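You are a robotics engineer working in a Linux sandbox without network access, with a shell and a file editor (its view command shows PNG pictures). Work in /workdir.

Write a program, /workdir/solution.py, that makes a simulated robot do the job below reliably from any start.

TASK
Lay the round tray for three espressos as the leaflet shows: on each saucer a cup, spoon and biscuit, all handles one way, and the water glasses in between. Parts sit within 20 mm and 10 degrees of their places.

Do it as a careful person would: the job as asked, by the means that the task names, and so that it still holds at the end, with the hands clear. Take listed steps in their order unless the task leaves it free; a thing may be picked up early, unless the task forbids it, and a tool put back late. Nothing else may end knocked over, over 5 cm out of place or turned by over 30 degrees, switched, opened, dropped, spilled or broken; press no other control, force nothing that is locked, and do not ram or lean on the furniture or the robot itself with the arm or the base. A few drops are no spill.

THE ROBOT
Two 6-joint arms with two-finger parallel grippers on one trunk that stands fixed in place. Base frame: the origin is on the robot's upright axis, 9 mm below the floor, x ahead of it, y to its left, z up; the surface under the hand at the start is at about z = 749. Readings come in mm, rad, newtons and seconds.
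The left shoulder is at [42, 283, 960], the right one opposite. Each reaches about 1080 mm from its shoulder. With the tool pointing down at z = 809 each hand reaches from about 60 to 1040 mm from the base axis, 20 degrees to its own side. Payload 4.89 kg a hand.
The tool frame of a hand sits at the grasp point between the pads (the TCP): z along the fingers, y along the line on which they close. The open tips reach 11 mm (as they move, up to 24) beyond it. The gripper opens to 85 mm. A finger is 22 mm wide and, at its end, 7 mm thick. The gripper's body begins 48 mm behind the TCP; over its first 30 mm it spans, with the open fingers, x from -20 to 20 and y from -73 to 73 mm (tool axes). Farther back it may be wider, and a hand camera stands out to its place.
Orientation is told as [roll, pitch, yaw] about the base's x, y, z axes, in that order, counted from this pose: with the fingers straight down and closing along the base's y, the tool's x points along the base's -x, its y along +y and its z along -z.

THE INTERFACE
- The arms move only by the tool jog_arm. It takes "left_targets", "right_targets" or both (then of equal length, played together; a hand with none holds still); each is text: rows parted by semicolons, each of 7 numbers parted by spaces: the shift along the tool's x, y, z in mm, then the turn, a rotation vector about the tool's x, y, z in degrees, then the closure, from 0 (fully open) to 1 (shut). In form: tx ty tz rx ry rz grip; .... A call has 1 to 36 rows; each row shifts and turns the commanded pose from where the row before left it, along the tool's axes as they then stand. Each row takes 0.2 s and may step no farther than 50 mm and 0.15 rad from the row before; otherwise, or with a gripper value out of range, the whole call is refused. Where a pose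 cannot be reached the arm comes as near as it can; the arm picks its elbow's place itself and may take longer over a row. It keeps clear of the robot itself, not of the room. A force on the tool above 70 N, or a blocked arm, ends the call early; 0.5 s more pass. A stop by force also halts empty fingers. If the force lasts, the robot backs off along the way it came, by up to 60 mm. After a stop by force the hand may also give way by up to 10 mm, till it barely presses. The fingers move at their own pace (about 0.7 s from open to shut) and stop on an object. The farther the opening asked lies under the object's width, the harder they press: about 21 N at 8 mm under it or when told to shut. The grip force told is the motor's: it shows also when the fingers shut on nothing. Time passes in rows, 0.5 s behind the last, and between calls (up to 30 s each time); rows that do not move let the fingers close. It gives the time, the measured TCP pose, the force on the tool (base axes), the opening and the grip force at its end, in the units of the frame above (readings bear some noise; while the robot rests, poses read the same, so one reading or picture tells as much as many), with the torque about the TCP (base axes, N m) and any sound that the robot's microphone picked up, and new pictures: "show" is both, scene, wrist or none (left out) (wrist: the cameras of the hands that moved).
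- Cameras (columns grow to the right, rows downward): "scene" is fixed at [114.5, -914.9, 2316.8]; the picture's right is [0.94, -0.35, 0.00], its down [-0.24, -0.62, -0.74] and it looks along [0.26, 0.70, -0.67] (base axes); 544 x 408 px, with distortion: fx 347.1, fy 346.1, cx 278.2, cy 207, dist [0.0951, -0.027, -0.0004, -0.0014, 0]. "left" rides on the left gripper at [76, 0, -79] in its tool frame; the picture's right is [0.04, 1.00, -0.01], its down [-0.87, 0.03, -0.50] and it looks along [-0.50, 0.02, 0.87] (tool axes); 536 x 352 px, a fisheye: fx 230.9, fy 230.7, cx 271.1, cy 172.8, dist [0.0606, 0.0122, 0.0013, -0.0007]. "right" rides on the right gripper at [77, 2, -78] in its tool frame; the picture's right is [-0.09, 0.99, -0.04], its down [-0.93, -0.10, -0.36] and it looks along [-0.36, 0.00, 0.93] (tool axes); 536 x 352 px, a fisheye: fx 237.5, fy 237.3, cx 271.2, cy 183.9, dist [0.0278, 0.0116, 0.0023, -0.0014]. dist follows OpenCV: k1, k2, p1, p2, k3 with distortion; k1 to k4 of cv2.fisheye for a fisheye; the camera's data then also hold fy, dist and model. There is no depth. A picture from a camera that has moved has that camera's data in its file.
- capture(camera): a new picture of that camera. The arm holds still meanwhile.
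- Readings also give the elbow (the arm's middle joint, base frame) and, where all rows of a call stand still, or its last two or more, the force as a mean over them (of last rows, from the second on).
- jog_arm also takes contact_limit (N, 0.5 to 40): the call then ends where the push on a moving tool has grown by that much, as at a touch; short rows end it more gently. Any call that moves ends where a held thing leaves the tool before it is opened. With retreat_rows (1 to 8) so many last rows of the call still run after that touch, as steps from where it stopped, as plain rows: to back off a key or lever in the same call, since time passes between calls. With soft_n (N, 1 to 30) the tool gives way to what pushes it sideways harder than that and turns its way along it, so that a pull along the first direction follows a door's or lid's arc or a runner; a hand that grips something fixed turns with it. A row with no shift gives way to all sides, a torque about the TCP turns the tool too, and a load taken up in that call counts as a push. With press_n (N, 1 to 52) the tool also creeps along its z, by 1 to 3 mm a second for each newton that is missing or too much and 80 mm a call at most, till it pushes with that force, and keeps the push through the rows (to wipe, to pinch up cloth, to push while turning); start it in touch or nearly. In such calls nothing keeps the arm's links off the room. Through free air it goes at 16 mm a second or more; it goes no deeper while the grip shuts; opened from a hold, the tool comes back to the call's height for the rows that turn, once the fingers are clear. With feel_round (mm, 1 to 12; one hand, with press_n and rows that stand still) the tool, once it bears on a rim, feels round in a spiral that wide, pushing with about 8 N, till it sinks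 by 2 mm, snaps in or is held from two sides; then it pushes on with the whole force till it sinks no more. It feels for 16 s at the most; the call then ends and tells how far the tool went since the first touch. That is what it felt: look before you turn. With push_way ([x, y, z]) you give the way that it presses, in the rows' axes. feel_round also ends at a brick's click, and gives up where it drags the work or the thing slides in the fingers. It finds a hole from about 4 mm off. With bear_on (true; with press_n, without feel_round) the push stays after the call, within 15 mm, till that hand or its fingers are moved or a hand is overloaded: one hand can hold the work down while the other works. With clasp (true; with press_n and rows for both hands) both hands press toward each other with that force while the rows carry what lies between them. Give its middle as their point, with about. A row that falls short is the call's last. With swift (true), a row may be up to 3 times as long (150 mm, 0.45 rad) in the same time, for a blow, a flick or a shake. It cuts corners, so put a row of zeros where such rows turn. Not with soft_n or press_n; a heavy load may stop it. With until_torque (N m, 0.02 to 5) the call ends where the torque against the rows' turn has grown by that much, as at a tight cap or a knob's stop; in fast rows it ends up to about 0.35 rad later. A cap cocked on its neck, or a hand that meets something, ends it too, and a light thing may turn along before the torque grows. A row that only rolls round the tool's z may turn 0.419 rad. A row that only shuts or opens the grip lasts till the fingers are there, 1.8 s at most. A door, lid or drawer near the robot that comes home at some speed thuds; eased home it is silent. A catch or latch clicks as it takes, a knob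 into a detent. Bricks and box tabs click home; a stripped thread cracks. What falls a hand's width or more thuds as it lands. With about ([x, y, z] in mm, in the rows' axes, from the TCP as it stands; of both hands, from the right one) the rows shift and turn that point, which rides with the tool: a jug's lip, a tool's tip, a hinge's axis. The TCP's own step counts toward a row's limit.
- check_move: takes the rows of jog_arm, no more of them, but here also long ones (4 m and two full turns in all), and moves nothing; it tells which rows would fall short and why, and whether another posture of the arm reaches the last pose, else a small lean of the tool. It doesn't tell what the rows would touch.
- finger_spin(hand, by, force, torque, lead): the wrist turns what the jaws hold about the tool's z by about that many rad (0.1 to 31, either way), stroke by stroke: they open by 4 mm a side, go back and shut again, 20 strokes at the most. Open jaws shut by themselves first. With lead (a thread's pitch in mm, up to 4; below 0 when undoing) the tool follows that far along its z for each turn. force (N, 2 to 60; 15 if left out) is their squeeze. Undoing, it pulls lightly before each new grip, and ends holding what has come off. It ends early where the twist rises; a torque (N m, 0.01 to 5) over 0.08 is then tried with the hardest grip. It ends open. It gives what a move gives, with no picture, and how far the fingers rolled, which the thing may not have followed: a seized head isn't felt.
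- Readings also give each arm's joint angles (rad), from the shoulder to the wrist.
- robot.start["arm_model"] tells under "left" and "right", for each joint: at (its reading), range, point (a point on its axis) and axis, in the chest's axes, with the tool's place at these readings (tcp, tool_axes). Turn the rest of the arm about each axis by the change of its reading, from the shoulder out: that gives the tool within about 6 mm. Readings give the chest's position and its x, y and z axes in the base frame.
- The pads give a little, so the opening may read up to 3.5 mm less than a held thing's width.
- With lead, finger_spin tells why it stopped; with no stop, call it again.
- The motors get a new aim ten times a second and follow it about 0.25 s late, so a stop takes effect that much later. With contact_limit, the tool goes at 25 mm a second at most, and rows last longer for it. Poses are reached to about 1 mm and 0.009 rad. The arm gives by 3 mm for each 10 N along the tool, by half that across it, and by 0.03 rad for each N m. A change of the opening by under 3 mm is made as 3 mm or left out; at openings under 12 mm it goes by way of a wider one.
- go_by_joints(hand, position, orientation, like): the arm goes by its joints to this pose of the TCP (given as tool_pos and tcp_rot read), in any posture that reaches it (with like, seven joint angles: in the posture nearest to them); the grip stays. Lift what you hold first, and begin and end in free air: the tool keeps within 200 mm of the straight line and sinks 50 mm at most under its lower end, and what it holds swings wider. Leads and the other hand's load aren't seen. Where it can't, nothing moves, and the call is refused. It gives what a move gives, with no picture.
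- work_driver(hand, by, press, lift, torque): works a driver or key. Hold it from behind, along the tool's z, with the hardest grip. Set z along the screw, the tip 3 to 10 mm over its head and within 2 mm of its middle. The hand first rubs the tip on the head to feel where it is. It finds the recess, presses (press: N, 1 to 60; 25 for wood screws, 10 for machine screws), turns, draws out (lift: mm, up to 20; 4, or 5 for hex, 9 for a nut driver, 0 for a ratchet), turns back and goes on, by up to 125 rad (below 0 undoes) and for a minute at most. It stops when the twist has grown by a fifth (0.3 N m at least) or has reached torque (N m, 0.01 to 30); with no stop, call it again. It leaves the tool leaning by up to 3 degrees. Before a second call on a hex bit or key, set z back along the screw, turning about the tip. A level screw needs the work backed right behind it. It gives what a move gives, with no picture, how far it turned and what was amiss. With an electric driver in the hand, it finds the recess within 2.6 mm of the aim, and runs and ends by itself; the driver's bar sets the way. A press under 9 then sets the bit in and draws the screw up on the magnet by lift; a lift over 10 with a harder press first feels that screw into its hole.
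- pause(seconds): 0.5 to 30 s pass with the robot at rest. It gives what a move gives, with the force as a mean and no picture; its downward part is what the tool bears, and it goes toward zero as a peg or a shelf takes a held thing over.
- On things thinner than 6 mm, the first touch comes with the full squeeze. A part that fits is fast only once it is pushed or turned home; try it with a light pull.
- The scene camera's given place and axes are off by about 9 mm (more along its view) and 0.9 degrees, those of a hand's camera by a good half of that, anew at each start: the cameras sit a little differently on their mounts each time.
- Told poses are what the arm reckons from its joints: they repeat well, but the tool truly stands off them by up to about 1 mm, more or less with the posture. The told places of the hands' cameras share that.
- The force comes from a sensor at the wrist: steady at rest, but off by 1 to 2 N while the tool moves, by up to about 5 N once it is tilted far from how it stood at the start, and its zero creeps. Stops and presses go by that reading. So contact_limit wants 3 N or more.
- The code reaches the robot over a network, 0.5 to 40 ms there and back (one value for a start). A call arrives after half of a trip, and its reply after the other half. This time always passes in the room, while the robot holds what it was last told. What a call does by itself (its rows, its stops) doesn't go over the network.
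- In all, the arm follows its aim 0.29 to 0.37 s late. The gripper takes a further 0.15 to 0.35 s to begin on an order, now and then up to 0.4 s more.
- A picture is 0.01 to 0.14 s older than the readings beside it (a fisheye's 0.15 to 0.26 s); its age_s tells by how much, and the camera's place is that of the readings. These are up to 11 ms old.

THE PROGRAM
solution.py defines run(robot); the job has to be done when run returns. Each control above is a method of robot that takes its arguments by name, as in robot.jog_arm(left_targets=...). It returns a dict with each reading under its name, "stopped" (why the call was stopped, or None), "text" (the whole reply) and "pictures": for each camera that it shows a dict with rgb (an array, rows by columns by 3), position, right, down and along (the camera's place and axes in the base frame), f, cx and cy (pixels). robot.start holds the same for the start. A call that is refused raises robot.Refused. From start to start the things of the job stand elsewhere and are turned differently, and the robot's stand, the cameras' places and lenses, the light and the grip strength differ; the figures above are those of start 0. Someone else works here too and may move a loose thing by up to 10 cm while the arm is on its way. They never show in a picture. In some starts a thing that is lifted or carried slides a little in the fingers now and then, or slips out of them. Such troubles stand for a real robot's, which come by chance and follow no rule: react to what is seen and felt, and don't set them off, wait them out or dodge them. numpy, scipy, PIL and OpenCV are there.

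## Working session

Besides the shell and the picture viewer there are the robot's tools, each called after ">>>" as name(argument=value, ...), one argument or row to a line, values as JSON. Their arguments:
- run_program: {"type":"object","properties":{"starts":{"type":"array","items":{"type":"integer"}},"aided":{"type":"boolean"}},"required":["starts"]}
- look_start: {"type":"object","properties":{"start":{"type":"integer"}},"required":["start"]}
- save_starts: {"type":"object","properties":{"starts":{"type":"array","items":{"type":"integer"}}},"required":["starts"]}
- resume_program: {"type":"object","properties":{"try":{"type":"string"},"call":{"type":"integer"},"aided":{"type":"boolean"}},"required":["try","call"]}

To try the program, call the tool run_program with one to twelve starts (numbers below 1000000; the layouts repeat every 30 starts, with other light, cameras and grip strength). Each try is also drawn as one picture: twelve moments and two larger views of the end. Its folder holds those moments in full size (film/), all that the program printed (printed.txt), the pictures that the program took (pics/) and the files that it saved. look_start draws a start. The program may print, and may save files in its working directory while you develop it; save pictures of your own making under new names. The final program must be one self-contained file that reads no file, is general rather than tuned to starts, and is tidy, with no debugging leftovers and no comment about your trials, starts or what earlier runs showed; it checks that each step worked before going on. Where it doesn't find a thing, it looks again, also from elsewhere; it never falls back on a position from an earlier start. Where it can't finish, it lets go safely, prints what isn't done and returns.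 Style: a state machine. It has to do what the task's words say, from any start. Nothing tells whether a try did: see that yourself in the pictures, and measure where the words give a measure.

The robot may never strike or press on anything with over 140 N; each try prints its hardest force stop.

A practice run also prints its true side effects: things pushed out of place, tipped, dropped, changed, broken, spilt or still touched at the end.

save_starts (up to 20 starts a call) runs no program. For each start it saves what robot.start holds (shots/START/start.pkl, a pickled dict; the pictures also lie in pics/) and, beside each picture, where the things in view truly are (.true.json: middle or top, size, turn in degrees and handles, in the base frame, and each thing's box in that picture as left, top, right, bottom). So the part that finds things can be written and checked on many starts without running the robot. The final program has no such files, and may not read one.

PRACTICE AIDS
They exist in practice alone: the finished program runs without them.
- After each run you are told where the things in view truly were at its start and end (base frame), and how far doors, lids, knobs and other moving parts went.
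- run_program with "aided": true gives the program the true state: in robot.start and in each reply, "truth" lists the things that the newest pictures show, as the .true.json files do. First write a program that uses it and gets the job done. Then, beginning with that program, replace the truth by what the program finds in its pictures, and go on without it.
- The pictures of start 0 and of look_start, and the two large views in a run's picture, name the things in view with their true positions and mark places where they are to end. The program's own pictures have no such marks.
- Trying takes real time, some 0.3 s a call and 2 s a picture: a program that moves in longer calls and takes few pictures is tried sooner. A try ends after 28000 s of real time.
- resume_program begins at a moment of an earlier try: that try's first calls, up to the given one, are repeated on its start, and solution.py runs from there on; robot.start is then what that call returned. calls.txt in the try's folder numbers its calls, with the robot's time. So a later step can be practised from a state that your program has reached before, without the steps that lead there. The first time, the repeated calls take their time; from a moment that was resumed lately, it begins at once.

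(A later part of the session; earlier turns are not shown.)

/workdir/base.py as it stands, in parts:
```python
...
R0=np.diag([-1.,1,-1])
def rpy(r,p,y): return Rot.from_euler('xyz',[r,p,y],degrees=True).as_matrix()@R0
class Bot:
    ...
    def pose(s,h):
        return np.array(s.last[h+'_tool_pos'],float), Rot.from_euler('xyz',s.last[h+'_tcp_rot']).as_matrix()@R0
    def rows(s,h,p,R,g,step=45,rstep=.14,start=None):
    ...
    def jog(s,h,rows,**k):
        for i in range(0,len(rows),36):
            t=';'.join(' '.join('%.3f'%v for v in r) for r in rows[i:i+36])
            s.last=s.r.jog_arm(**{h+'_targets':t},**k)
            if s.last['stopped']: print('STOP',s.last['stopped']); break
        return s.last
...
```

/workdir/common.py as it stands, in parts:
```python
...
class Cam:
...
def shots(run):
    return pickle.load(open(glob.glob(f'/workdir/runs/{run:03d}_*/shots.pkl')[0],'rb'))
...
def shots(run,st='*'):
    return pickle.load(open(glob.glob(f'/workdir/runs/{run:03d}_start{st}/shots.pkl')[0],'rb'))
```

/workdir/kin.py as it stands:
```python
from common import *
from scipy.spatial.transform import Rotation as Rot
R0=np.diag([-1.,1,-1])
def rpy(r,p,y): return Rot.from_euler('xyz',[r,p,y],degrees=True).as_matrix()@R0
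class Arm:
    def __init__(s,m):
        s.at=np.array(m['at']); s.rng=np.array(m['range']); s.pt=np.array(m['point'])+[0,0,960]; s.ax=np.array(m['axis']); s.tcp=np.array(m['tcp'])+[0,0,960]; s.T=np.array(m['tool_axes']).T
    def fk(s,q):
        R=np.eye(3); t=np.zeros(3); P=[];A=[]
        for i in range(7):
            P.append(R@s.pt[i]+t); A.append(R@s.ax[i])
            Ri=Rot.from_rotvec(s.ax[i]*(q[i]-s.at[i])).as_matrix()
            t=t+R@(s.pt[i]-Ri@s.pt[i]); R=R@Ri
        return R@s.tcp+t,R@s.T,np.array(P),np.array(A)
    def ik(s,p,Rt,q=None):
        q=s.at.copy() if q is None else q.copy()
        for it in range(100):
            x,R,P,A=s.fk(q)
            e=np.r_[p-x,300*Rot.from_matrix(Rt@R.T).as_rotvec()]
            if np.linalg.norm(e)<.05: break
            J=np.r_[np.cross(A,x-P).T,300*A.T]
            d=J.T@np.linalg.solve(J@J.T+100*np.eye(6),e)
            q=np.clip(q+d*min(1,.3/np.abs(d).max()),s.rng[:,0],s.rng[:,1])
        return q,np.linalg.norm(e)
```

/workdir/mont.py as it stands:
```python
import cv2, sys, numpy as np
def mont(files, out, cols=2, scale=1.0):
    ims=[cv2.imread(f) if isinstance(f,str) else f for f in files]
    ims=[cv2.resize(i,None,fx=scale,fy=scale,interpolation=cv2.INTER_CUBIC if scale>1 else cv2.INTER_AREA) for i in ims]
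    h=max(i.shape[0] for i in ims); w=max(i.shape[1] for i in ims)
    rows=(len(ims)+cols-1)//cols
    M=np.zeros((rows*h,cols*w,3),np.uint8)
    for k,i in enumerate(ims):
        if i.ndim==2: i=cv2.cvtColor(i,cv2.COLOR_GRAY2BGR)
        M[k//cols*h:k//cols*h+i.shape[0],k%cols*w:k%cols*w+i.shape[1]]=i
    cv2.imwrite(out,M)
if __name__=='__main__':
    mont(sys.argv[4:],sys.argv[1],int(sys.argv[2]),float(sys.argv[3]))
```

```bash
cd /workdir; grep -v -e ^right_ -e chest -e elbow -e head runs/007_start4/printed.txt | head -70; python3 - <<'E'
from common import *
S=shots(7)
mont([s['pic']['rgb'][::-1,::-1,::-1].copy() for s in S],'v/a.png',2,1.5)
E
```

```text
move left [784.  -4. 900.] err [-0.5 -0.2 -0.6] [ 0.11  0.17 -0.  ] F [-0.6, -0.3, 0.0] w 85.3 t 2.0
grip left 0.2 68.3 0.0 F [-0.2, 0.1, -0.3] [-0.01, -0.03, -0.01] t 3.3
grip left 0.4 51.3 0.0 F [-0.3, -0.3, -0.3] [0.04, -0.05, -0.01] t 4.5
grip left 0.6 34.3 0.1 F [-0.1, 0.0, 0.0] [0.0, -0.02, -0.01] t 5.7
grip left 0.75 21.6 0.1 F [-0.1, -0.1, -0.2] [0.02, -0.01, -0.01] t 7.2
grip left 0.85 12.4 0.0 F [-0.3, -0.1, -0.1] [0.02, -0.04, 0.0] t 8.4
grip left 1 0.0 16.5 F [-0.1, 0.3, -0.3] [-0.05, -0.01, 0.0] t 9.6
move left [784.  -4. 820.] err [ 0.4 -0.2 -0.1] [ 0.11  0.17 -0.  ] F [-0.4, -0.8, 0.4] w 0.0 t 10.6
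after pause [784.3  -4.2 820. ]
STOP stopped in row 26 (left hand): the force on the tool changed by as much as was asked; the commanded pose now lies on the row's line, as far along as the tool got
move left [784.  -4. 760.] err [ 0.7 -0.2 13.9] [0. 0. 0.] F [-0.9, 0.6, 0.6] w 0.0 t 17.4
stopped in row 26 (left hand): the force on the tool changed by as much as was asked; the commanded pose now lies on the row's line, as far along as the tool got
after pause [784.7  -4.2 773.9] [-0.2, 0.2, -0.1]
move left [784.  -4. 820.] err [-0.5  0.7 -0.4] [-0.11 -0.23  0.  ] F [0.0, -0.3, -0.3] w 0.0 t 19.4
move left [824. 303. 820.] err [ 0.   0.2 -0.4] [-0.23 -0.06 -0.06] F [-0.6, -0.4, -0.5] w 0.0 t 21.5
after pause [824.  302.8 819.5]
STOP stopped in row 18 (left hand): the force on the tool changed by as much as was asked; the commanded pose now lies on the row's line, as far along as the tool got
move left [824. 303. 760.] err [ 0.  -0.6 29. ] [0.   0.   0.11] F [-0.2, -0.3, 1.3] w 0.0 t 26.5
stopped in row 18 (left hand): the force on the tool changed by as much as was asked; the commanded pose now lies on the row's line, as far along as the tool got
after pause [824.1 302.4 789.1] [0.1, -0.4, 0.6]
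move left [824. 303. 820.] err [ 0.4  0.5 -0.4] [ 0.   -0.11  0.  ] F [-0.6, 0.1, -0.2] w 0.0 t 28.3
move left [720. 290. 820.] err [-0.8  0.2  0.9] [0. 0. 0.] F [-0.2, -0.2, 0.3] w 0.0 t 29.6
after pause [719.4 290.1 820.6]
STOP stopped in row 23 (left hand): the force on the tool changed by as much as was asked; the commanded pose now lies on the row's line, as far along as the tool got
move left [720. 290. 760.] err [-0.5  0.1 18.2] [0. 0. 0.] F [-0.5, -0.3, 0.6] w 0.0 t 35.7
stopped in row 23 (left hand): the force on the tool changed by as much as was asked; the commanded pose now lies on the row's line, as far along as the tool got
after pause [719.5 290.1 778.2] [-0.3, -0.3, 0.5]
move left [720. 290. 820.] err [ 0.   0.4 -0.4] [-0.   -0.11 -0.11] F [-0.9, -0.3, -0.1] w 0.0 t 37.6
time: 35.7
left_tool_pos: [719.5, 290.1, 778.2]
left_tcp_rot: [0.0, 0.004, -0.002]
left_contact_force: [-0.5, -0.3, 0.6]
left_ft_torque: [0.02, -0.03, 0.0]
left_gripper_width: 0.0
left_gripper_force: 11.1
left_joint angles: [-0.007, 0.693, 0.0, 1.623, 2.314, 1.571, -0.007]
left joints allow a turn about the tool's z of: [2.967, -2.967]
stopped in row 23 (left hand): the force on the tool changed by as much as was asked; the commanded pose now lies on the row's line, as far along as the tool got
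move left [720. 290. 920.] err [-0.4  0.3  0.3] [-0.11  0.11  0.11] F [-0.4, -0.1, -0.6] w 0.0 t 38.8
move right [740. 100. 880.] err [-0.4  0.1 -0.8] [-0.23 -0.07  0.13] F [1.3, -0.6, 1.3] w 85.3 t 42.0
move left [734.3 303.  884.6] err [0.1 0.  0.7] [-0.11 -0.01  0.01] F [-0.2, -0.4, 0.8] w 18.1 t 45.2
move left [734.3 303.  804.6] err [ 0.3 -0.1 -0.3] [-0.   -0.01 -0.1 ] F [0.4, -0.3, 1.1] w 18.1 t 46.2
move left [756.6 303.  784.5] err [-0.1 -0.5 -0.4] [ 0.   0.1 -0.1] F [-0.2, -0.3, 0.4] w 18.1 t 48.0
   truth [([712.0, 395.0, 764.0], -135.0, 0, [755.0, 773.0]), ([824.0, 303.0, 764.0], -172.0, 0, [755.0, 773.0]), ([918.0, 421.0, 764.0], -179.0, 0, [755.0, 773.0])]
grip left 1 8.1 20.5 F [0.2, -0.4, 1.8] [0.08, -0.19, -0.03] t 49.3
   truth [([712.0, 395.0, 764.0], -135.0, 0, [755.0, 773.0]), ([826.0, 303.0, 765.0], -172.0, 2, [753.0, 776.0]), ([918.0, 421.0, 764.0], -179.0, 0, [755.0, 773.0])]
   truth [([712.0, 395.0, 764.0], -135.0, 0, [755.0, 773.0]), ([826.0, 303.0, 765.0], -172.0, 2, [753.0, 776.0]), ([918.0, 421.0, 764.0], -179.0, 0, [755.0, 773.0])]
move left [756.6 303.  804.5] err [-0.2  0.3  0.1] [-0.   -0.13 -0.1 ] F [0.1, -0.3, 1.2] w 5.1 t 50.9
   truth [([712.0, 395.0, 764.0], -135.0, 0, [755.0, 773.0]), ([823.0, 304.0, 772.0], -172.0, 15, [746.0, 798.0]), ([918.0, 421.0, 764.0], -179.0, 0, [755.0, 773.0])]
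move left [756.6 303.  854.5] err [ 0.3  0.2 -0.3] [ 0.    0.22 -0.1 ] F [0.4, 0.0, -1.0] w 4.1 t 52.5
   truth [([712.0, 395.0, 764.0], -135.0, 0, [755.0, 773.0]), ([819.0, 304.0, 811.0], -171.0, 27, [772.0, 850.0]), ([918.0, 421.0, 764.0], -179.0, 0, [755.0, 773.0])]
time: 54.0
left_tool_pos: [757.0, 303.2, 854.0]
left_tcp_rot: [-0.834, 0.0, 1.569]
left_contact_force: [0.4, 0.1, -1.2]
left_mean force: [0.38, -0.04, -1.02]
left_ft_torque: [0.04, 0.07, -0.01]
left_gripper_width: 4.1
left_gripper_force: 16.5
left_joint angles: [-0.033, 0.677, 0.0, 1.988, 3.501, 1.545, 1.548]
   truth [([712.0, 395.0, 764.0], -135.0, 0, [755.0, 773.0]), ([819.0, 304.0, 811.0], -171.0, 27, [772.0, 850.0]), ([918.0, 421.0, 764.0], -179.0, 0, [755.0, 773.0])]
move left [756.6 303.  789.5] err [0.1 0.2 2.2] [ 0.   -0.41  0.41] F [-1.0, -0.6, 3.2] w 6.5 t 56.5
   truth [([712.0, 395.0, 764.0], -135.0, 0, [755.0, 773.0]), ([827.0, 305.0, 767.0], -170.0, 6, [751.0, 783.0]), ([918.0, 421.0, 764.0], -179.0, 0, [755.0, 773.0])]
grip left 0.788235294117647 18.1 0.1 F [0.2, -0.2, 0.6] [0.06, 0.11, 0.03] t 57.5
   truth [([712.0, 395.0, 764.0], -135.0, 0, [755.0, 773.0]), ([826.0, 305.0, 764.0], -170.0, 1, [754.0, 774.0]), ([918.0, 421.0, 764.0], -179.0, 0, [755.0, 773.0])]
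move left [734.3 303.  804.6] err [ 0.2 -0.2  0.8] [ 0.   0.1 -0.1] F [0.2, -0.1, 0.3] w 18.1 t 58.9
   truth [([712.0, 395.0, 764.0], -135.0, 0, [755.0, 773.0]), ([826.0, 305.0, 764.0], -170.0, 0, [755.0, 773.0]), ([918.0, 421.0, 764.0], -179.0, 0, [755.0, 773.0])]
   truth [([712.0, 395.0, 764.0], -135.0, 0, [755.0, 773.0]), ([826.0, 305.0, 764.0], -170.0, 0, [755.0, 773.0]), ([918.0, 421.0, 764.0], -179.0, 0, [755.0, 773.0])]
```

View /workdir/v/a.png

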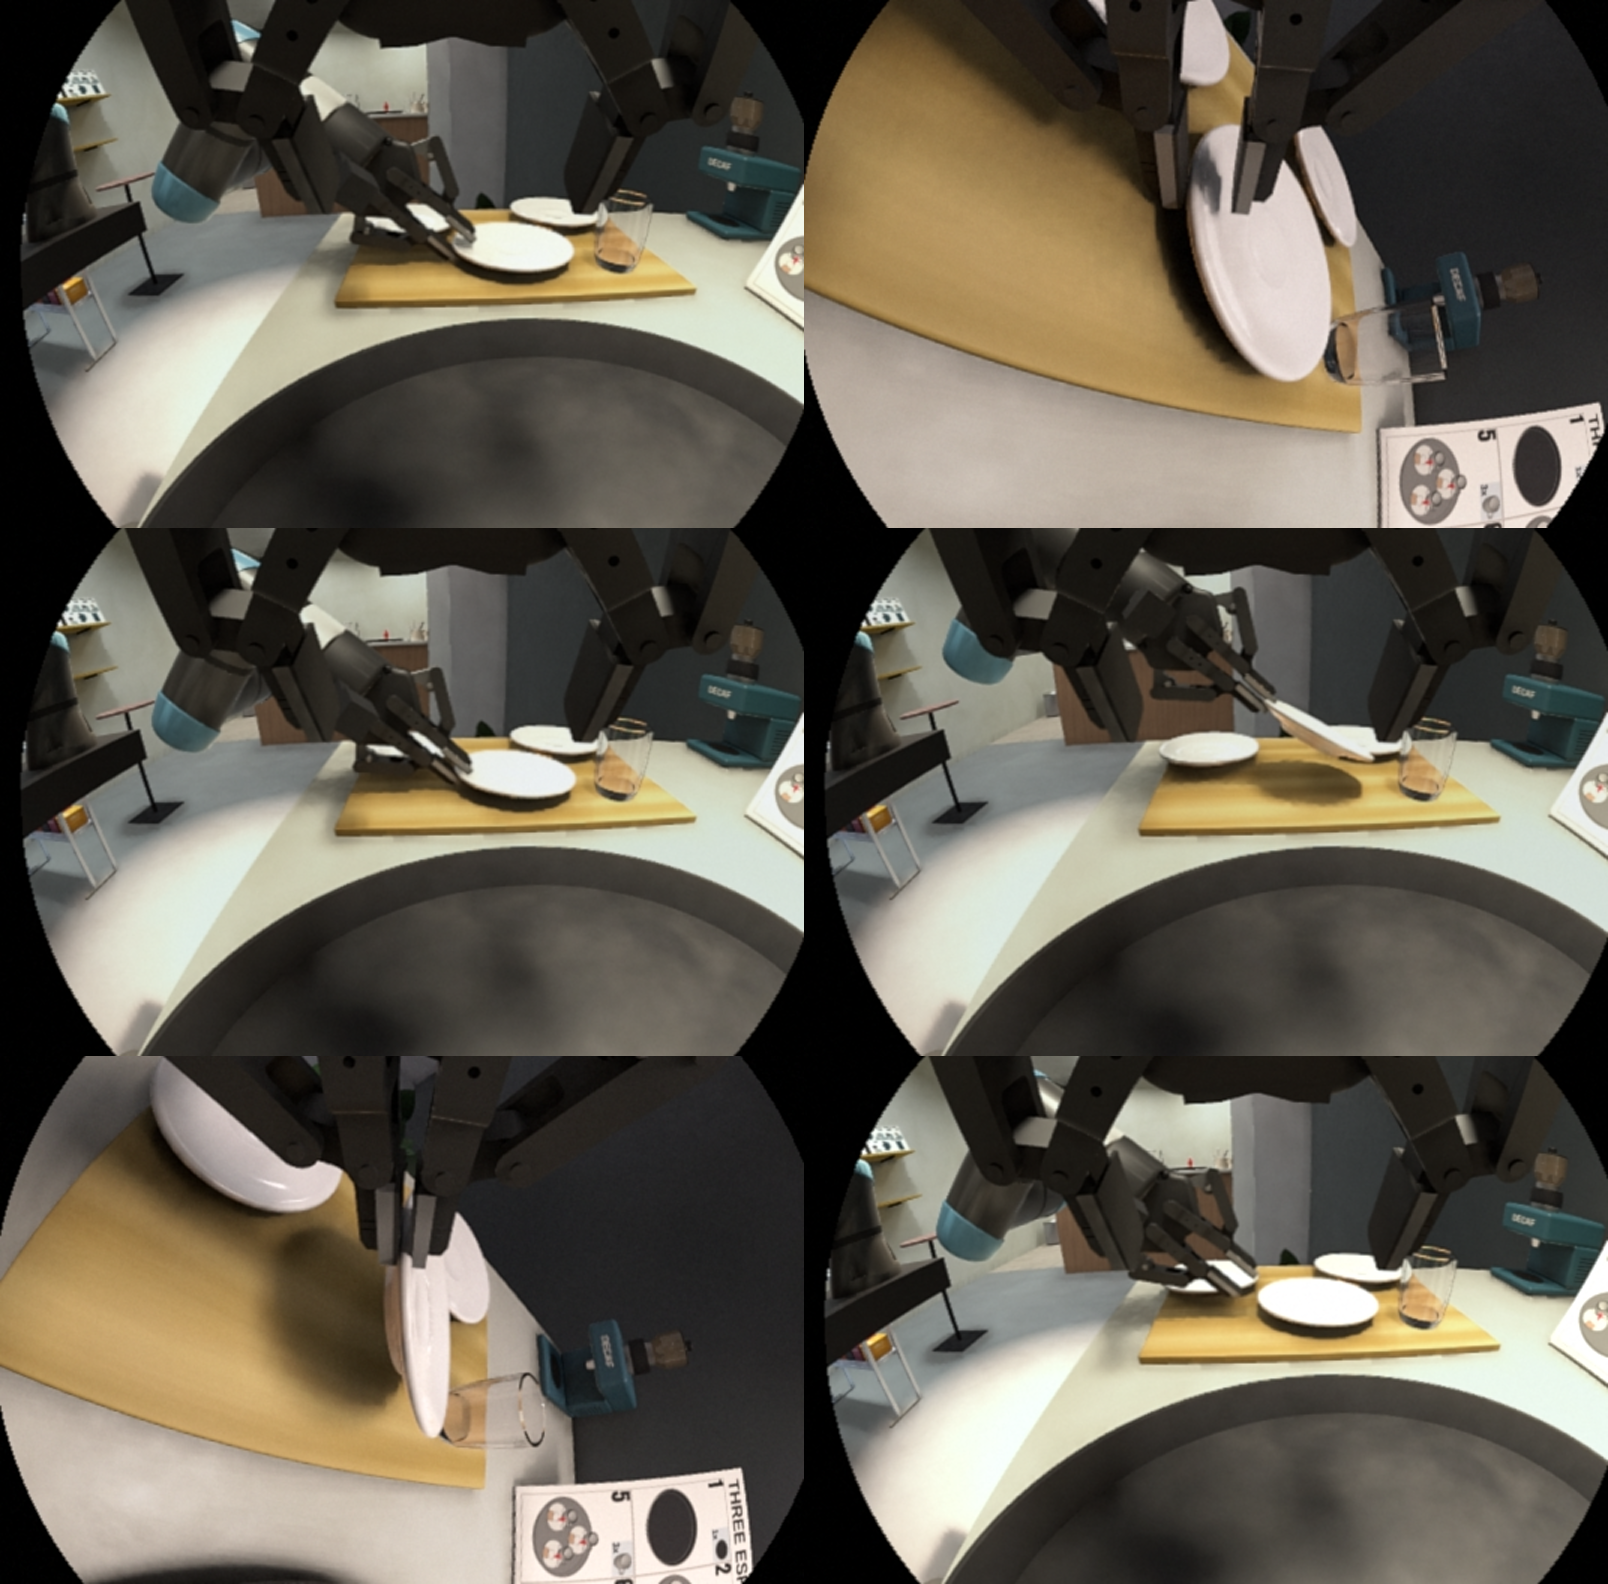

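```bash
cd /workdir
python3 - <<'E'
from kin import *
for s in shots(6,2)+shots(7):
    h=s['cam']; r=s['read']; R=Rot.from_euler('xyz',r[h+'_tcp_rot']).as_matrix()@R0; c=Cam(s['pic'])
    print(h,r[h+'_tool_pos'],R.T@(c.p-r[h+'_tool_pos']),np.degrees(Rot.from_matrix(R.T@c.R).as_rotvec()))
E
cat base.py > solution.py; cat >> solution.py <<'E'
def run(robot):
    b=Bot(robot); Z=np.array([0,0,1.])
    h='left'
    cmd=b.pose(h); cmd=(cmd[0],R0)
    rng=np.random.default_rng(0)
    import time
    for i in range(8):
        p=np.array([750,300,980])+rng.uniform(-80,80,3); R=rpy(0,rng.uniform(-30,0),rng.uniform(-60,60))
        t=time.time()
        r=b.jog(h,b.rows(h,p,R,0,start=cmd),show='wrist'); cmd=(p,R)
        for k in range(2):
            q,Q=b.pose(h); pic=r['pictures'][h]; C=np.stack([pic['right'],pic['down'],pic['along']],1)
            print(i,k,r['time'],round(time.time()-t,1),'err',(q-p).round(1),np.degrees(Rot.from_matrix(Q@R.T).as_rotvec()).round(2),'cam',(R.T@(pic['position']-p)).round(2),np.degrees(Rot.from_matrix(R.T@C).as_rotvec()).round(2))
            t=time.time()
            if k==0: r=b.jog(h,[[0]*7],show='wrist')
    r=robot.check_move(left_targets='-500 0 0 0 0 0 0'); print(r)
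    r=robot.check_move(left_targets='-5 0 0 0 0 0 0'); print(r)
    r=robot.check_move(right_targets='0 500 0 0 0 0 0'); print(r)
    t=time.time(); a=rng.random((1000,1000)).astype(np.float32); a@a; print(time.time()-t)
    import os; print(os.cpu_count())
E
```

```text
right [831.3, -274.3, 867.1] [ 85.42  -3.36 -80.25] [-20.54 -22.08  87.73]
right [761.3, -274.6, 808.4] [ 84.68  -2.9  -80.04] [-20.22 -21.91  87.74]
right [829.1, -397.6, 808.7] [ 85.24  -3.02 -79.87] [-20.26 -22.05  87.71]
right [809.2, -348.5, 819.2] [ 84.74  -2.81 -79.8 ] [-20.27 -21.91  87.82]
right [1026.0, -280.5, 889.5] [ 84.93  -2.91 -80.07] [-20.34 -22.02  87.69]
right [985.2, -281.0, 892.6] [ 84.85  -3.14 -79.68] [-20.16 -22.12  87.51]
right [956.1, -280.9, 890.6] [ 84.92  -3.08 -80.12] [-20.3  -22.13  87.54]
left [890.3, 340.5, 935.3] [ 79.86  -3.04 -81.53] [-21.24 -21.31  85.88]
left [805.8, 383.6, 824.9] [ 79.13  -3.24 -81.75] [-21.09 -21.13  85.91]
left [674.2, 382.1, 805.7] [ 79.3   -2.26 -80.65] [-20.96 -21.21  85.87]
left [666.1, 383.5, 794.3] [ 79.25  -3.23 -81.76] [-21.28 -21.23  85.93]
right [739.6, 100.4, 879.3] [ 77.68  -1.53 -77.8 ] [-25.79 -20.8   86.75]
left [756.5, 302.5, 784.1] [ 85.41   1.64 -78.78] [-19.51 -23.06  82.81]
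right [739.6, 100.3, 879.2] [ 77.62  -1.53 -77.88] [-25.8  -20.8   86.75]
right [739.6, 100.4, 879.2] [ 77.67  -1.63 -77.8 ] [-25.8  -20.8   86.76]
left [757.0, 303.2, 854.0] [ 85.01   1.56 -79.26] [-19.51 -23.05  82.82]
right [739.6, 100.4, 879.2] [ 77.68  -1.53 -77.8 ] [-25.81 -20.8   86.75]
```

>>> run_program(
  starts=[4],
  aided=true,
)

```text
start 4: the program ran to its end; ended at 21 s after 19 calls; force stops 0; side effects: none; picture: runs/008_start4/film.png
truly, at the start (base frame, mm): round bar tray middle [784.0, -4.0, 758.0], turned -112.0 degrees; small saucer middle [712.0, 395.0, 764.0], turned -135.0 degrees; demitasse cup middle [982.0, -278.0, 782.0], turned 32.0 degrees; demitasse spoon middle [739.0, -312.0, 767.0], turned 104.0 degrees; wrapped ginger biscuit middle [736.0, -430.0, 767.0], turned 89.0 degrees; small water glass middle [892.0, -262.0, 792.0], turned 147.0 degrees; small saucer middle [824.0, 303.0, 764.0], turned -172.0 degrees; demitasse cup middle [983.0, -363.0, 782.0], turned -41.0 degrees; demitasse spoon middle [779.0, -312.0, 767.0], turned 89.0 degrees; wrapped ginger biscuit middle [790.0, -431.0, 767.0], turned 89.0 degrees; small water glass middle [877.0, -364.0, 792.0], turned -166.0 degrees; small saucer middle [918.0, 421.0, 764.0], turned -179.0 degrees; demitasse cup middle [974.0, -438.0, 782.0], turned -85.0 degrees; demitasse spoon middle [819.0, -314.0, 767.0], turned 101.0 degrees; wrapped ginger biscuit middle [844.0, -433.0, 767.0], turned 177.0 degrees; small water glass middle [931.0, 275.0, 792.0], turned -45.0 degrees
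truly, at the end (base frame, mm): round bar tray middle [784.0, -4.0, 758.0], turned -112.0 degrees; small saucer middle [712.0, 395.0, 764.0], turned -135.0 degrees; demitasse cup middle [982.0, -278.0, 782.0], turned 32.0 degrees; demitasse spoon middle [739.0, -312.0, 767.0], turned 104.0 degrees; wrapped ginger biscuit middle [736.0, -430.0, 767.0], turned 89.0 degrees; small water glass middle [892.0, -262.0, 792.0], turned 147.0 degrees; small saucer middle [824.0, 303.0, 764.0], turned -172.0 degrees; demitasse cup middle [983.0, -363.0, 782.0], turned -41.0 degrees; demitasse spoon middle [779.0, -312.0, 767.0], turned 89.0 degrees; wrapped ginger biscuit middle [790.0, -431.0, 767.0], turned 89.0 degrees; small water glass middle [877.0, -364.0, 792.0], turned -166.0 degrees; small saucer middle [918.0, 421.0, 764.0], turned -179.0 degrees; demitasse cup middle [974.0, -438.0, 782.0], turned -85.0 degrees; demitasse spoon middle [819.0, -314.0, 767.0], turned 101.0 degrees; wrapped ginger biscuit middle [844.0, -433.0, 767.0], turned 177.0 degrees; small water glass middle [931.0, 275.0, 792.0], turned -45.0 degrees
 829.0]}], 'pictures': {}}
{'stopped': None, 'text': 'every row is in reach', 'every row is in reach': '', 'truth': [{'name': 'round bar tray', 'centre': [784.0, -4.0, 758.0], 'size': [347.0, 347.0, 25.0], 'yaw': -112.0, 'tilt': 0, 'foot_top_z': [745.0, 771.0]}, {'name': 'small saucer', 'centre': [712.0, 395.0, 764.0], 'size': [125.0, 125.0, 18.0], 'yaw': -135.0, 'tilt': 0, 'foot_top_z': [755.0, 773.0]}, {'name': 'demitasse cup', 'centre': [982.0, -278.0, 782.0], 'size': [81.0, 57.0, 54.0], 'yaw': 32.0, 'tilt': 0, 'foot_top_z': [755.0, 809.0]}, {'name': 'demitasse spoon', 'centre': [739.0, -312.0, 767.0], 'size': [98.0, 20.0, 9.0], 'yaw': 104.0, 'tilt':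 1, 'foot_top_z': [761.0, 773.0]}, {'name': 'wrapped ginger biscuit', 'centre': [736.0, -430.0, 767.0], 'size': [44.0, 37.0, 9.0], 'yaw': 89.0, 'tilt': 0, 'foot_top_z': [763.0, 772.0]}, {'name': 'small water glass', 'centre': [892.0, -262.0, 792.0], 'size': [54.0, 53.0, 74.0], 'yaw': 147.0, 'tilt': 0, 'foot_top_z': [755.0, 829.0]}, {'name': 'small saucer', 'centre': [824.0, 303.0, 764.0], 'size': [125.0, 125.0, 18.0], 'yaw': -172.0, 'tilt': 0, 'foot_top_z': [755.0, 773.0]}, {'name': 'demitasse cup', 'centre': [983.0, -363.0, 782.0], 'size': [81.0, 57.0, 54.0], 'yaw': -41.0, 'tilt': 0, 'foot_top_z': [755.0, 809.0]}, {'name': 'demitasse spoon', 'centre': [779.0, -312.0, 767.0], 'size': [98.0, 20.0, 9.0], 'yaw': 89.0, 'tilt': 1, 'foot_top_z': [761.0, 773.0]}, {'name': 'wrapped ginger biscuit', 'centre': [790.0, -431.0, 767.0], 'size': [44.0, 37.0, 9.0], 'yaw': 89.0, 'tilt': 0, 'foot_top_z': [763.0, 772.0]}, {'name': 'small water glass', 'centre': [877.0, -364.0, 792.0], 'size': [54.0, 53.0, 74.0], 'yaw': -166.0, 'tilt': 0, 'foot_top_z': [755.0, 829.0]}, {'name': 'small saucer', 'centre': [918.0, 421.0, 764.0], 'size': [125.0, 125.0, 18.0], 'yaw': -179.0, 'tilt': 0, 'foot_top_z': [755.0, 773.0]}, {'name': 'demitasse cup', 'centre': [974.0, -438.0, 782.0], 'size': [81.0, 57.0, 54.0], 'yaw': -85.0, 'tilt': 0, 'foot_top_z': [755.0, 809.0]}, {'name': 'demitasse spoon', 'centre': [819.0, -314.0, 767.0], 'size': [98.0, 20.0, 9.0], 'yaw': 101.0, 'tilt': 1, 'foot_top_z': [761.0, 773.0]}, {'name': 'wrapped ginger biscuit', 'centre': [844.0, -433.0, 767.0], 'size': [44.0, 37.0, 9.0], 'yaw': 177.0, 'tilt': 0, 'foot_top_z': [763.0, 772.0]}, {'name': 'small water glass', 'centre': [931.0, 275.0, 792.0], 'size': [54.0, 53.0, 74.0], 'yaw': -45.0, 'tilt': 0, 'foot_top_z': [755.0, 829.0]}],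 'pictures': {}}
0.02508997917175293
2
```

```bash
cd /workdir; cut -c1-420 runs/008_start4/printed.txt
```

```text
0 0 2.0 2.8 err [-0.1 -0.1  0.3] [-0.25  0.16 -0.12] cam [ 84.62   2.18 -79.76] [-19.17 -22.88  82.93]
0 1 2.9 1.3 err [-0.3 -0.1 -0.6] [-0.23 -0.03 -0.29] cam [ 85.49   2.42 -78.88] [-19.19 -23.07  82.98]
1 0 4.1 1.8 err [-0.7 -0.1  0.2] [0.16 0.02 0.13] cam [ 85.75   2.06 -79.02] [-19.7  -22.92  82.79]
1 1 4.9 1.3 err [-0.4  0.1 -0. ] [ 0.29 -0.01  0.03] cam [ 85.57   2.02 -78.57] [-19.76 -23.02  82.87]
2 0 6.4 1.8 err [-0.1 -0.1 -0.3] [ 0.05 -0.1   0.17] cam [ 85.47   1.72 -78.82] [-19.59 -22.97  82.74]
2 1 7.2 1.2 err [-0.2 -0.2  0. ] [-0.09 -0.05  0.17] cam [ 85.35   1.54 -79.21] [-19.54 -22.96  82.65]
3 0 9.0 2.1 err [-0.2 -0.1  0.2] [ 0.07 -0.26 -0.08] cam [ 85.73   1.95 -78.95] [-19.69 -23.22  82.95]
3 1 9.8 1.2 err [-0.2 -0.2  0.2] [ 0.02 -0.2  -0.1 ] cam [ 85.54   1.77 -79.09] [-19.69 -23.11  82.94]
4 0 11.3 1.7 err [-0.1 -0.6 -0.5] [-0.08  0.08 -0.16] cam [ 85.55   1.76 -78.86] [-19.32 -23.05  83.01]
4 1 12.1 1.2 err [-0.5  0.2  0.1] [ 0.03 -0.13 -0.15] cam [ 85.53   2.29 -79.36] [-19.47 -23.16  82.99]
5 0 13.5 1.9 err [ 0.2  0.8 -0.3] [-0.12  0.    0.03] cam [ 84.78   2.69 -78.52] [-19.38 -22.97  82.85]
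5 1 14.4 1.1 err [-0.2  0.1 -0.5] [ 0.13 -0.04  0.07] cam [ 85.17   2.09 -78.69] [-19.53 -22.96  82.9 ]
6 0 16.7 2.4 err [-0.3  0.8 -0. ] [ 0.11 -0.   -0.1 ] cam [ 85.36   2.77 -79.03] [-19.55 -23.03  83.  ]
6 1 18.4 1.8 err [-0.3  0.8  0.1] [ 0.11 -0.   -0.1 ] cam [ 85.35   2.67 -79.13] [-19.56 -23.02  83.  ]
7 0 19.8 1.8 err [-0.3 -0.  -0.1] [ 0.19  0.03 -0.  ] cam [ 85.08   1.58 -79.17] [-19.54 -22.84  82.95]
7 1 20.6 1.2 err [-0.   0.2 -0.1] [0.21 0.09 0.05] cam [ 84.72   1.79 -79.35] [-19.46 -22.73  82.89]
{'stopped': None, 'text': 'left hand would fall short: row 1 (row 1: joint 3 at its end (1 is at the shoulder); short by 301.0 mm and 0.0 rad; no clear posture reaches the last pose from here)', 'left hand would fall short': 'row 1 (row 1: joint 3 at its end (1 is at the shoulder); short by 301.0 mm and 0.0 rad; no clear posture reaches the last pose from here)', 'truth': [{'name': 'round bar tray', 'centre': [784.0,
{'stopped': None, 'text': 'every row is in reach', 'every row is in reach': '', 'truth': [{'name': 'round bar tray', 'centre': [784.0, -4.0, 758.0], 'size': [347.0, 347.0, 25.0], 'yaw': -112.0, 'tilt': 0, 'foot_top_z': [745.0, 771.0]}, {'name': 'small saucer', 'centre': [712.0, 395.0, 764.0], 'size': [125.0, 125.0, 18.0], 'yaw': -135.0, 'tilt': 0, 'foot_top_z': [755.0, 773.0]}, {'name': 'demitasse cup', 'centre': [98
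{'stopped': None, 'text': 'every row is in reach', 'every row is in reach': '', 'truth': [{'name': 'round bar tray', 'centre': [784.0, -4.0, 758.0], 'size': [347.0, 347.0, 25.0], 'yaw': -112.0, 'tilt': 0, 'foot_top_z': [745.0, 771.0]}, {'name': 'small saucer', 'centre': [712.0, 395.0, 764.0], 'size': [125.0, 125.0, 18.0], 'yaw': -135.0, 'tilt': 0, 'foot_top_z': [755.0, 773.0]}, {'name': 'demitasse cup', 'centre': [98
0.02508997917175293
2
```

```bash
mkdir -p /workdir/src; cd /workdir
cat > src/10_head.py <<'E'
import cv2
import numpy as np
from scipy.optimize import least_squares
from scipy.spatial.transform import Rotation

UP = np.array([0.0, 0.0, 1.0])
TOOL_DOWN = np.diag([-1.0, 1.0, -1.0])
FULL_OPENING = 85.0


class Trouble(Exception):
    """A step did not go as planned."""


def wrap(angle, period=2 * np.pi):
    return (angle + period / 2) % period - period / 2


def heading(angle):
    """Level unit vector(s) at an angle from the base's x."""
    angle = np.asarray(angle, float)
    return np.stack([np.cos(angle), np.sin(angle), np.zeros_like(angle)], -1)


def turn(rotvec):
    return Rotation.from_rotvec(rotvec).as_matrix()


def yawed(angle):
    return turn(np.multiply.outer(angle, UP))


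def rotvec_of(matrix):
    return Rotation.from_matrix(matrix).as_rotvec()


def length(vectors):
    return np.linalg.norm(vectors, axis=-1)


def dot(a, b):
    return np.sum(a * b, -1)


def combinations(*ranges):
    return [axis.ravel() for axis in np.meshgrid(*ranges, indexing="ij")]


E
cat > src/20_arm.py <<'E'
class Arm:
    """Closed-form kinematics of one arm with its elbow up, worked out as for the right one."""

    ROLL_LIMIT = 2.9

    def __init__(self, model, chest):
        points = np.array(model["point"]) + chest
        self.base = points[0]
        self.mirror = np.array([1.0, -np.sign(self.base[1]), 1.0])
        across = np.array(model["axis"][1])
        offsets = (points - self.base) @ across
        flat = points - np.outer(offsets, across)
        self.upper = length(flat[3] - flat[1])
        self.fore = length(flat[4] - flat[3])
        self.offset = abs(offsets[5])
        self.wrist = abs((points[6] - points[5]) @ model["axis"][5])
        self.tool = abs((model["tcp"] + chest - points[5]) @ model["axis"][6])

    def solve(self, position, axes):
        """For tool poses: reach to spare, the last joint's angle, the way out and the links' ends."""
        base = self.base * self.mirror
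        x, z = axes[..., 0] * self.mirror, axes[..., 2] * self.mirror
        centre = position * self.mirror - self.tool * z
        away = centre - base
        pan = np.arctan2(away[..., 1], away[..., 0]) - np.arcsin(self.offset / length(away[..., :2]))
        out, across = heading(pan), heading(pan + np.pi / 2)
        link = np.cross(z, across)
        link /= length(link)[..., None]
        knuckle = centre - self.wrist * link
        cuff = knuckle - self.offset * across
        span = length(cuff - base)
        lift = np.arccos(np.clip((self.upper ** 2 + span ** 2 - self.fore ** 2) / (2 * self.upper * span), -1, 1))
        rise = np.arcsin((cuff - base)[..., 2] / span) + lift
        elbow = base + self.upper * (out * np.cos(rise)[..., None] + UP * np.sin(rise)[..., None])
        roll = np.arctan2(dot(x, np.cross(link, z)), -dot(x, link))
        joints = np.stack([elbow, cuff, knuckle, centre], -2) * self.mirror
        return self.upper + self.fore - span, roll, out * self.mirror, joints

    def reaches(self, position, axes, spare=4.0):
        slack, roll, _, _ = self.solve(position, axes)
        return (slack >= spare) & (np.abs(roll) <= self.ROLL_LIMIT)

    def route(self, start, goal, level=False, count=60):
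        """Poses from start to goal within the joints' ranges; with level, a load does not tilt."""
        share = np.linspace(0, 1, count)[:, None]
        leans, spins = [], []
        for _, axes in (start, goal):
            normal = np.cross(-UP, axes[:, 2])
            lean = normal * np.arccos(np.clip(-axes[2, 2], -1, 1)) / max(length(normal), 1e-9)
            leans.append(lean)
            spins.append(rotvec_of(turn(-lean) @ axes @ TOOL_DOWN)[2])
        best = None
        for whole in (0, -2 * np.pi, 2 * np.pi):
            sweep = wrap(spins[1] - spins[0]) + whole
            swept = yawed(share[:, 0] * sweep)
            if level:
                lean = np.einsum("nij,nj->ni", swept, leans[0] + share * (yawed(-sweep) @ leans[1] - leans[0]))
            else:
                lean = leans[0] + share * (leans[1] - leans[0])
            axes = turn(lean) @ swept @ yawed(spins[0]) @ TOOL_DOWN
            positions = start[0] + share * (goal[0] - start[0])
            slack = self.solve(positions, axes)[0]
            wanted = np.minimum(np.linspace(slack[0], slack[-1], count), 20.0)
            for _ in range(6):
                slack, roll, out, _ = self.solve(positions, axes)
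                positions = positions - out * np.maximum(wanted - slack, 0)[:, None]
            jump = np.abs(np.diff(roll)).max()
            if best is None or jump < best[0]:
                best = jump, positions, axes
        return best[1:]


E
cat > src/dev_survey.py <<'E'
import pickle
class Hand:
    def __init__(self, robot, side):
        self.robot, self.side = robot, side
        self.arm = Arm(robot.start["arm_model"][side], np.array(robot.start["chest position"]))
        self.reading = robot.start
        self.position, self.axes = self.measured()
        self.opening = FULL_OPENING
        picture = robot.start["pictures"][side]
        self.eye = (np.array(picture["position"]) - self.position) @ self.axes
    def measured(self):
        axes = Rotation.from_euler("xyz", self.reading[self.side + "_tcp_rot"]).as_matrix() @ TOOL_DOWN
        return np.array(self.reading[self.side + "_tool_pos"], float), axes
    def play(self, positions, axes, **options):
        rows = []
        for position, frame in zip(positions, axes):
            rows.append([*(position - self.position) @ self.axes, *np.degrees(rotvec_of(self.axes.T @ frame)), 1 - self.opening / FULL_OPENING])
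            self.position, self.axes = position, frame
        for first in range(0, len(rows), 36):
            text = "; ".join(" ".join(f"{value:.4f}" for value in row) for row in rows[first:first + 36])
            self.reading = self.robot.jog_arm(**{self.side + "_targets": text}, **options)
        p, R = self.measured()
        if length(p - self.position) > 3 or self.reading['stopped']:
            print('SHORT', self.side, p - self.position, self.reading['text'])
            self.position, self.axes = p, R
    def travel(self, position, axes):
        start, goal = (self.position, self.axes), (np.array(position,float), axes)
        P, A = self.arm.route(start, goal)
        n = int(59 * max(length(np.diff(P, axis=0)).max() / 46, length(rotvec_of(A[1:] @ A[:-1].transpose(0, 2, 1))).max() / .14)) + 2
        P, A = self.arm.route(start, goal, count=n)
        self.play(list(P[1:])+[P[-1]]*2, list(A[1:])+[A[-1]]*2)
    def view_pose(self, target, distance, lean=(0, 0), roll=None):
        a, b, spin = combinations(np.radians(np.arange(-45, 46, 5)), np.radians(np.arange(-45, 46, 5)), np.radians(np.arange(0, 360, 10)))
        tilt = turn(np.stack([b, -a, 0 * a], -1))
        axes = tilt @ yawed(spin) @ turn([0, np.radians(12), 0]) @ TOOL_DOWN
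        positions = target + distance * tilt[:, :, 2] - axes @ self.eye
        rolls = self.arm.solve(positions, axes)[1]
        now = self.arm.solve(self.position, self.axes)[1]
        cost = np.hypot(a - lean[0], b - lean[1]) + (0.04 * np.abs(rolls - now) if roll is None else np.abs(rolls - roll))
        best = np.argmin(np.where(self.arm.reaches(positions, axes, 15), cost, np.inf))
        return positions[best], axes[best]

def run(robot):
    shots=[]
    H={s:Hand(robot,s) for s in ('left','right')}
    T=robot.start['truth']
    mean=lambda *n:np.mean([t['centre'] for t in T if any(k in t['name'] for k in n)],0)
    def cap(h,tag):
        r=robot.capture(camera=h.side)
        shots.append(dict(tag=tag,cam=h.side,pic=r['pictures'][h.side],truth=r.get('truth'),pose=h.measured(),cmd=(h.position,h.axes),opening=h.opening))
    def look(h,tag,*a,**k):
        h.travel(*h.view_pose(*a,**k)); cap(h,tag)
    L,R=H['left'],H['right']
    R.travel([500,-560,1060],TOOL_DOWN)
    look(L,'over',np.array([800,100,750.]),480,roll=0)
    c=mean('tray')
    for h in (L,R):
        sg=h.arm.mirror[1]
        for roll,lean in [(0,(.5,0)),(-1.4,(0,0)),(0,(-.1,0.1*sg)),(1.4,(0,.3*sg)),(2.7,(0.1,0))]:
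            look(h,'cal',c-[0,60*sg,0],340,lean=lean,roll=roll)
        if h is L:
            for lean in (.17,-.17): look(h,'saucer',mean('saucer','saucer'),300,lean=(0,lean))
            ax=turn([0,-.6,0])@TOOL_DOWN; p=np.array([880,c[1]*1.3+40,1000.])
            while not h.arm.reaches(p,ax,15): p=p+[-5,5,0]
            h.travel(p,ax); cap(h,'leaflet')
            L.travel([500,560,1060],TOOL_DOWN)
        else:
            for lean in (.17,-.17): look(h,'cup',mean('cup')-[30,0,0],240,lean=(0,lean))
            for lean in (-.17,.17): look(h,'spoon',mean('spoon','biscuit'),230,lean=(0,lean))
    pickle.dump(shots,open('shots.pkl','wb'))
E
cat src/10_head.py src/20_arm.py src/dev_survey.py > solution.py
python3 - <<'E'
import solution as S
from kin import *
st=start(0)
for h in ['left','right']:
    A=Arm(st['arm_model'][h]); B=S.Arm(st['arm_model'][h],np.array(st['chest position']))
    print(vars(B))
    q=np.array([.3,.9,0,1.,2.3,1.2,-2.]); p,R,P,_=A.fk(q); print(P[3:]); print(B.solve(p,R))
E
```

```text
{'base': array([ 60.1, 420. , 960.1]), 'mirror': array([ 1., -1.,  1.]), 'upper': np.float64(424.9640558868086), 'fore': np.float64(391.9382936650272), 'offset': np.float64(133.95051999999998), 'wrist': np.float64(100.05071000000005), 'tool': np.float64(242.05367)}
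[[ 375.98  314.98 1224.11]
 [ 730.29  205.32 1097.4 ]
 [ 692.78   84.06 1097.39]
 [ 804.75   11.48 1050.56]]
(np.float64(99.90524150410306), np.float64(-1.9996808783996205), array([ 0.96, -0.3 ,  0.  ]), array([[ 378.1 ,  321.59, 1224.27],
       [ 732.37,  211.95, 1097.43],
       [ 692.76,   83.99, 1097.43],
       [ 780.79,   56.74, 1136.4 ]]))
{'base': array([  60.1, -420. ,  960.1]), 'mirror': array([1., 1., 1.]), 'upper': np.float64(425.0105837816409), 'fore': np.float64(391.9608894377863), 'offset': np.float64(133.97612), 'wrist': np.float64(99.97978), 'tool': np.float64(242.00348)}
[[ 376.02 -314.93 1224.12]
 [ 730.35 -205.3  1097.36]
 [ 692.85  -84.02 1097.37]
 [ 804.76  -11.41 1050.47]]
(np.float64(99.89634746668207), np.float64(-1.999883970256186), array([0.96, 0.3 , 0.  ]), array([[ 378.16, -321.58, 1224.26],
       [ 732.45, -211.94, 1097.4 ],
       [ 692.85,  -83.95, 1097.4 ],
       [ 780.81,  -56.73, 1136.34]]))
```

>>> run_program(
  starts=[30,31],
  aided=true,
)

```text
start 30: the program ran to its end; ended at 58 s after 38 calls; force stops 0; side effects: none; picture: runs/009_start30/film.png
truly, at the start (base frame, mm): round bar tray middle [791.0, 22.0, 761.0], turned -94.0 degrees; small saucer middle [636.0, 428.0, 767.0], turned 159.0 degrees; demitasse cup middle [1030.0, -150.0, 785.0], turned -144.0 degrees; demitasse spoon middle [768.0, -257.0, 772.0], turned 100.0 degrees; wrapped ginger biscuit middle [801.0, -381.0, 773.0], turned -166.0 degrees; small water glass middle [923.0, -177.0, 795.0], turned -110.0 degrees; small saucer middle [756.0, 291.0, 767.0], turned -96.0 degrees; demitasse cup middle [1025.0, -257.0, 785.0], turned -166.0 degrees; demitasse spoon middle [824.0, -242.0, 773.0], turned 103.0 degrees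; wrapped ginger biscuit middle [864.0, -370.0, 773.0], turned 102.0 degrees; small water glass middle [937.0, -257.0, 795.0], turned 173.0 degrees; small saucer middle [860.0, 428.0, 767.0], turned 25.0 degrees; demitasse cup middle [1047.0, -358.0, 785.0], turned 145.0 degrees; demitasse spoon middle [872.0, -254.0, 770.0], turned 116.0 degrees; wrapped ginger biscuit middle [912.0, -361.0, 773.0], turned 100.0 degrees; small water glass middle [861.0, 297.0, 794.0], turned -8.0 degrees
truly, at the end (base frame, mm): round bar tray middle [791.0, 22.0, 761.0], turned -94.0 degrees; small saucer middle [636.0, 428.0, 767.0], turned 159.0 degrees; demitasse cup middle [1030.0, -150.0, 785.0], turned -144.0 degrees; demitasse spoon middle [768.0, -257.0, 772.0], turned 100.0 degrees; wrapped ginger biscuit middle [801.0, -381.0, 773.0], turned -166.0 degrees; small water glass middle [923.0, -177.0, 795.0], turned -110.0 degrees; small saucer middle [756.0, 291.0, 767.0], turned -96.0 degrees; demitasse cup middle [1025.0, -257.0, 785.0], turned -166.0 degrees; demitasse spoon middle [824.0, -242.0, 773.0], turned 103.0 degrees; wrapped ginger biscuit middle [864.0, -370.0, 773.0], turned 102.0 degrees; small water glass middle [937.0, -257.0, 795.0], turned 173.0 degrees; small saucer middle [860.0, 428.0, 767.0], turned 25.0 degrees; demitasse cup middle [1047.0, -358.0, 785.0], turned 145.0 degrees; demitasse spoon middle [872.0, -254.0, 770.0], turned 116.0 degrees; wrapped ginger biscuit middle [912.0, -361.0, 773.0], turned 100.0 degrees; small water glass middle [861.0, 297.0, 794.0], turned -8.0 degrees

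start 31: the program ran to its end; ended at 60 s after 38 calls; force stops 0; side effects: none; picture: runs/009_start31/film.png
truly, at the start (base frame, mm): round bar tray middle [801.0, 34.0, 754.0], turned -170.0 degrees; small saucer middle [665.0, 408.0, 760.0], turned 92.0 degrees; demitasse cup middle [1028.0, -219.0, 779.0], turned -8.0 degrees; demitasse spoon middle [764.0, -254.0, 763.0], turned 85.0 degrees; wrapped ginger biscuit middle [735.0, -381.0, 764.0], turned 101.0 degrees; small water glass middle [915.0, -222.0, 789.0], turned -81.0 degrees; small saucer middle [782.0, 316.0, 760.0], turned -93.0 degrees; demitasse cup middle [1016.0, -324.0, 779.0], turned -60.0 degrees; demitasse spoon middle [806.0, -258.0, 763.0], turned 85.0 degrees; wrapped ginger biscuit middle [810.0, -367.0, 764.0], turned 85.0 degrees; small water glass middle [935.0, -304.0, 789.0], turned 7.0 degrees; small saucer middle [865.0, 445.0, 760.0], turned 120.0 degrees; demitasse cup middle [1006.0, -419.0, 779.0], turned -39.0 degrees; demitasse spoon middle [848.0, -262.0, 763.0], turned 85.0 degrees; wrapped ginger biscuit middle [870.0, -378.0, 764.0], turned -88.0 degrees; small water glass middle [907.0, 333.0, 789.0], turned -19.0 degrees
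truly, at the end (base frame, mm): round bar tray middle [801.0, 34.0, 754.0], turned -170.0 degrees; small saucer middle [665.0, 408.0, 760.0], turned 92.0 degrees; demitasse cup middle [1028.0, -219.0, 779.0], turned -8.0 degrees; demitasse spoon middle [764.0, -254.0, 763.0], turned 85.0 degrees; wrapped ginger biscuit middle [735.0, -381.0, 764.0], turned 101.0 degrees; small water glass middle [915.0, -222.0, 789.0], turned -81.0 degrees; small saucer middle [782.0, 316.0, 760.0], turned -93.0 degrees; demitasse cup middle [1016.0, -324.0, 779.0], turned -60.0 degrees; demitasse spoon middle [806.0, -258.0, 763.0], turned 85.0 degrees; wrapped ginger biscuit middle [810.0, -367.0, 764.0], turned 85.0 degrees; small water glass middle [935.0, -304.0, 789.0], turned 7.0 degrees; small saucer middle [865.0, 445.0, 760.0], turned 120.0 degrees; demitasse cup middle [1006.0, -419.0, 779.0], turned -39.0 degrees; demitasse spoon middle [848.0, -262.0, 763.0], turned 85.0 degrees; wrapped ginger biscuit middle [870.0, -378.0, 764.0], turned -88.0 degrees; small water glass middle [907.0, 333.0, 789.0], turned -19.0 degrees
```

```bash
cd /workdir; python3 - <<'E'
from common import *
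S=shots(9,30)
mont([s['pic']['rgb'][::-1,::-1,::-1].copy() for s in S],'v/a.png',4,.8)
E
```

```text
(no output)
```

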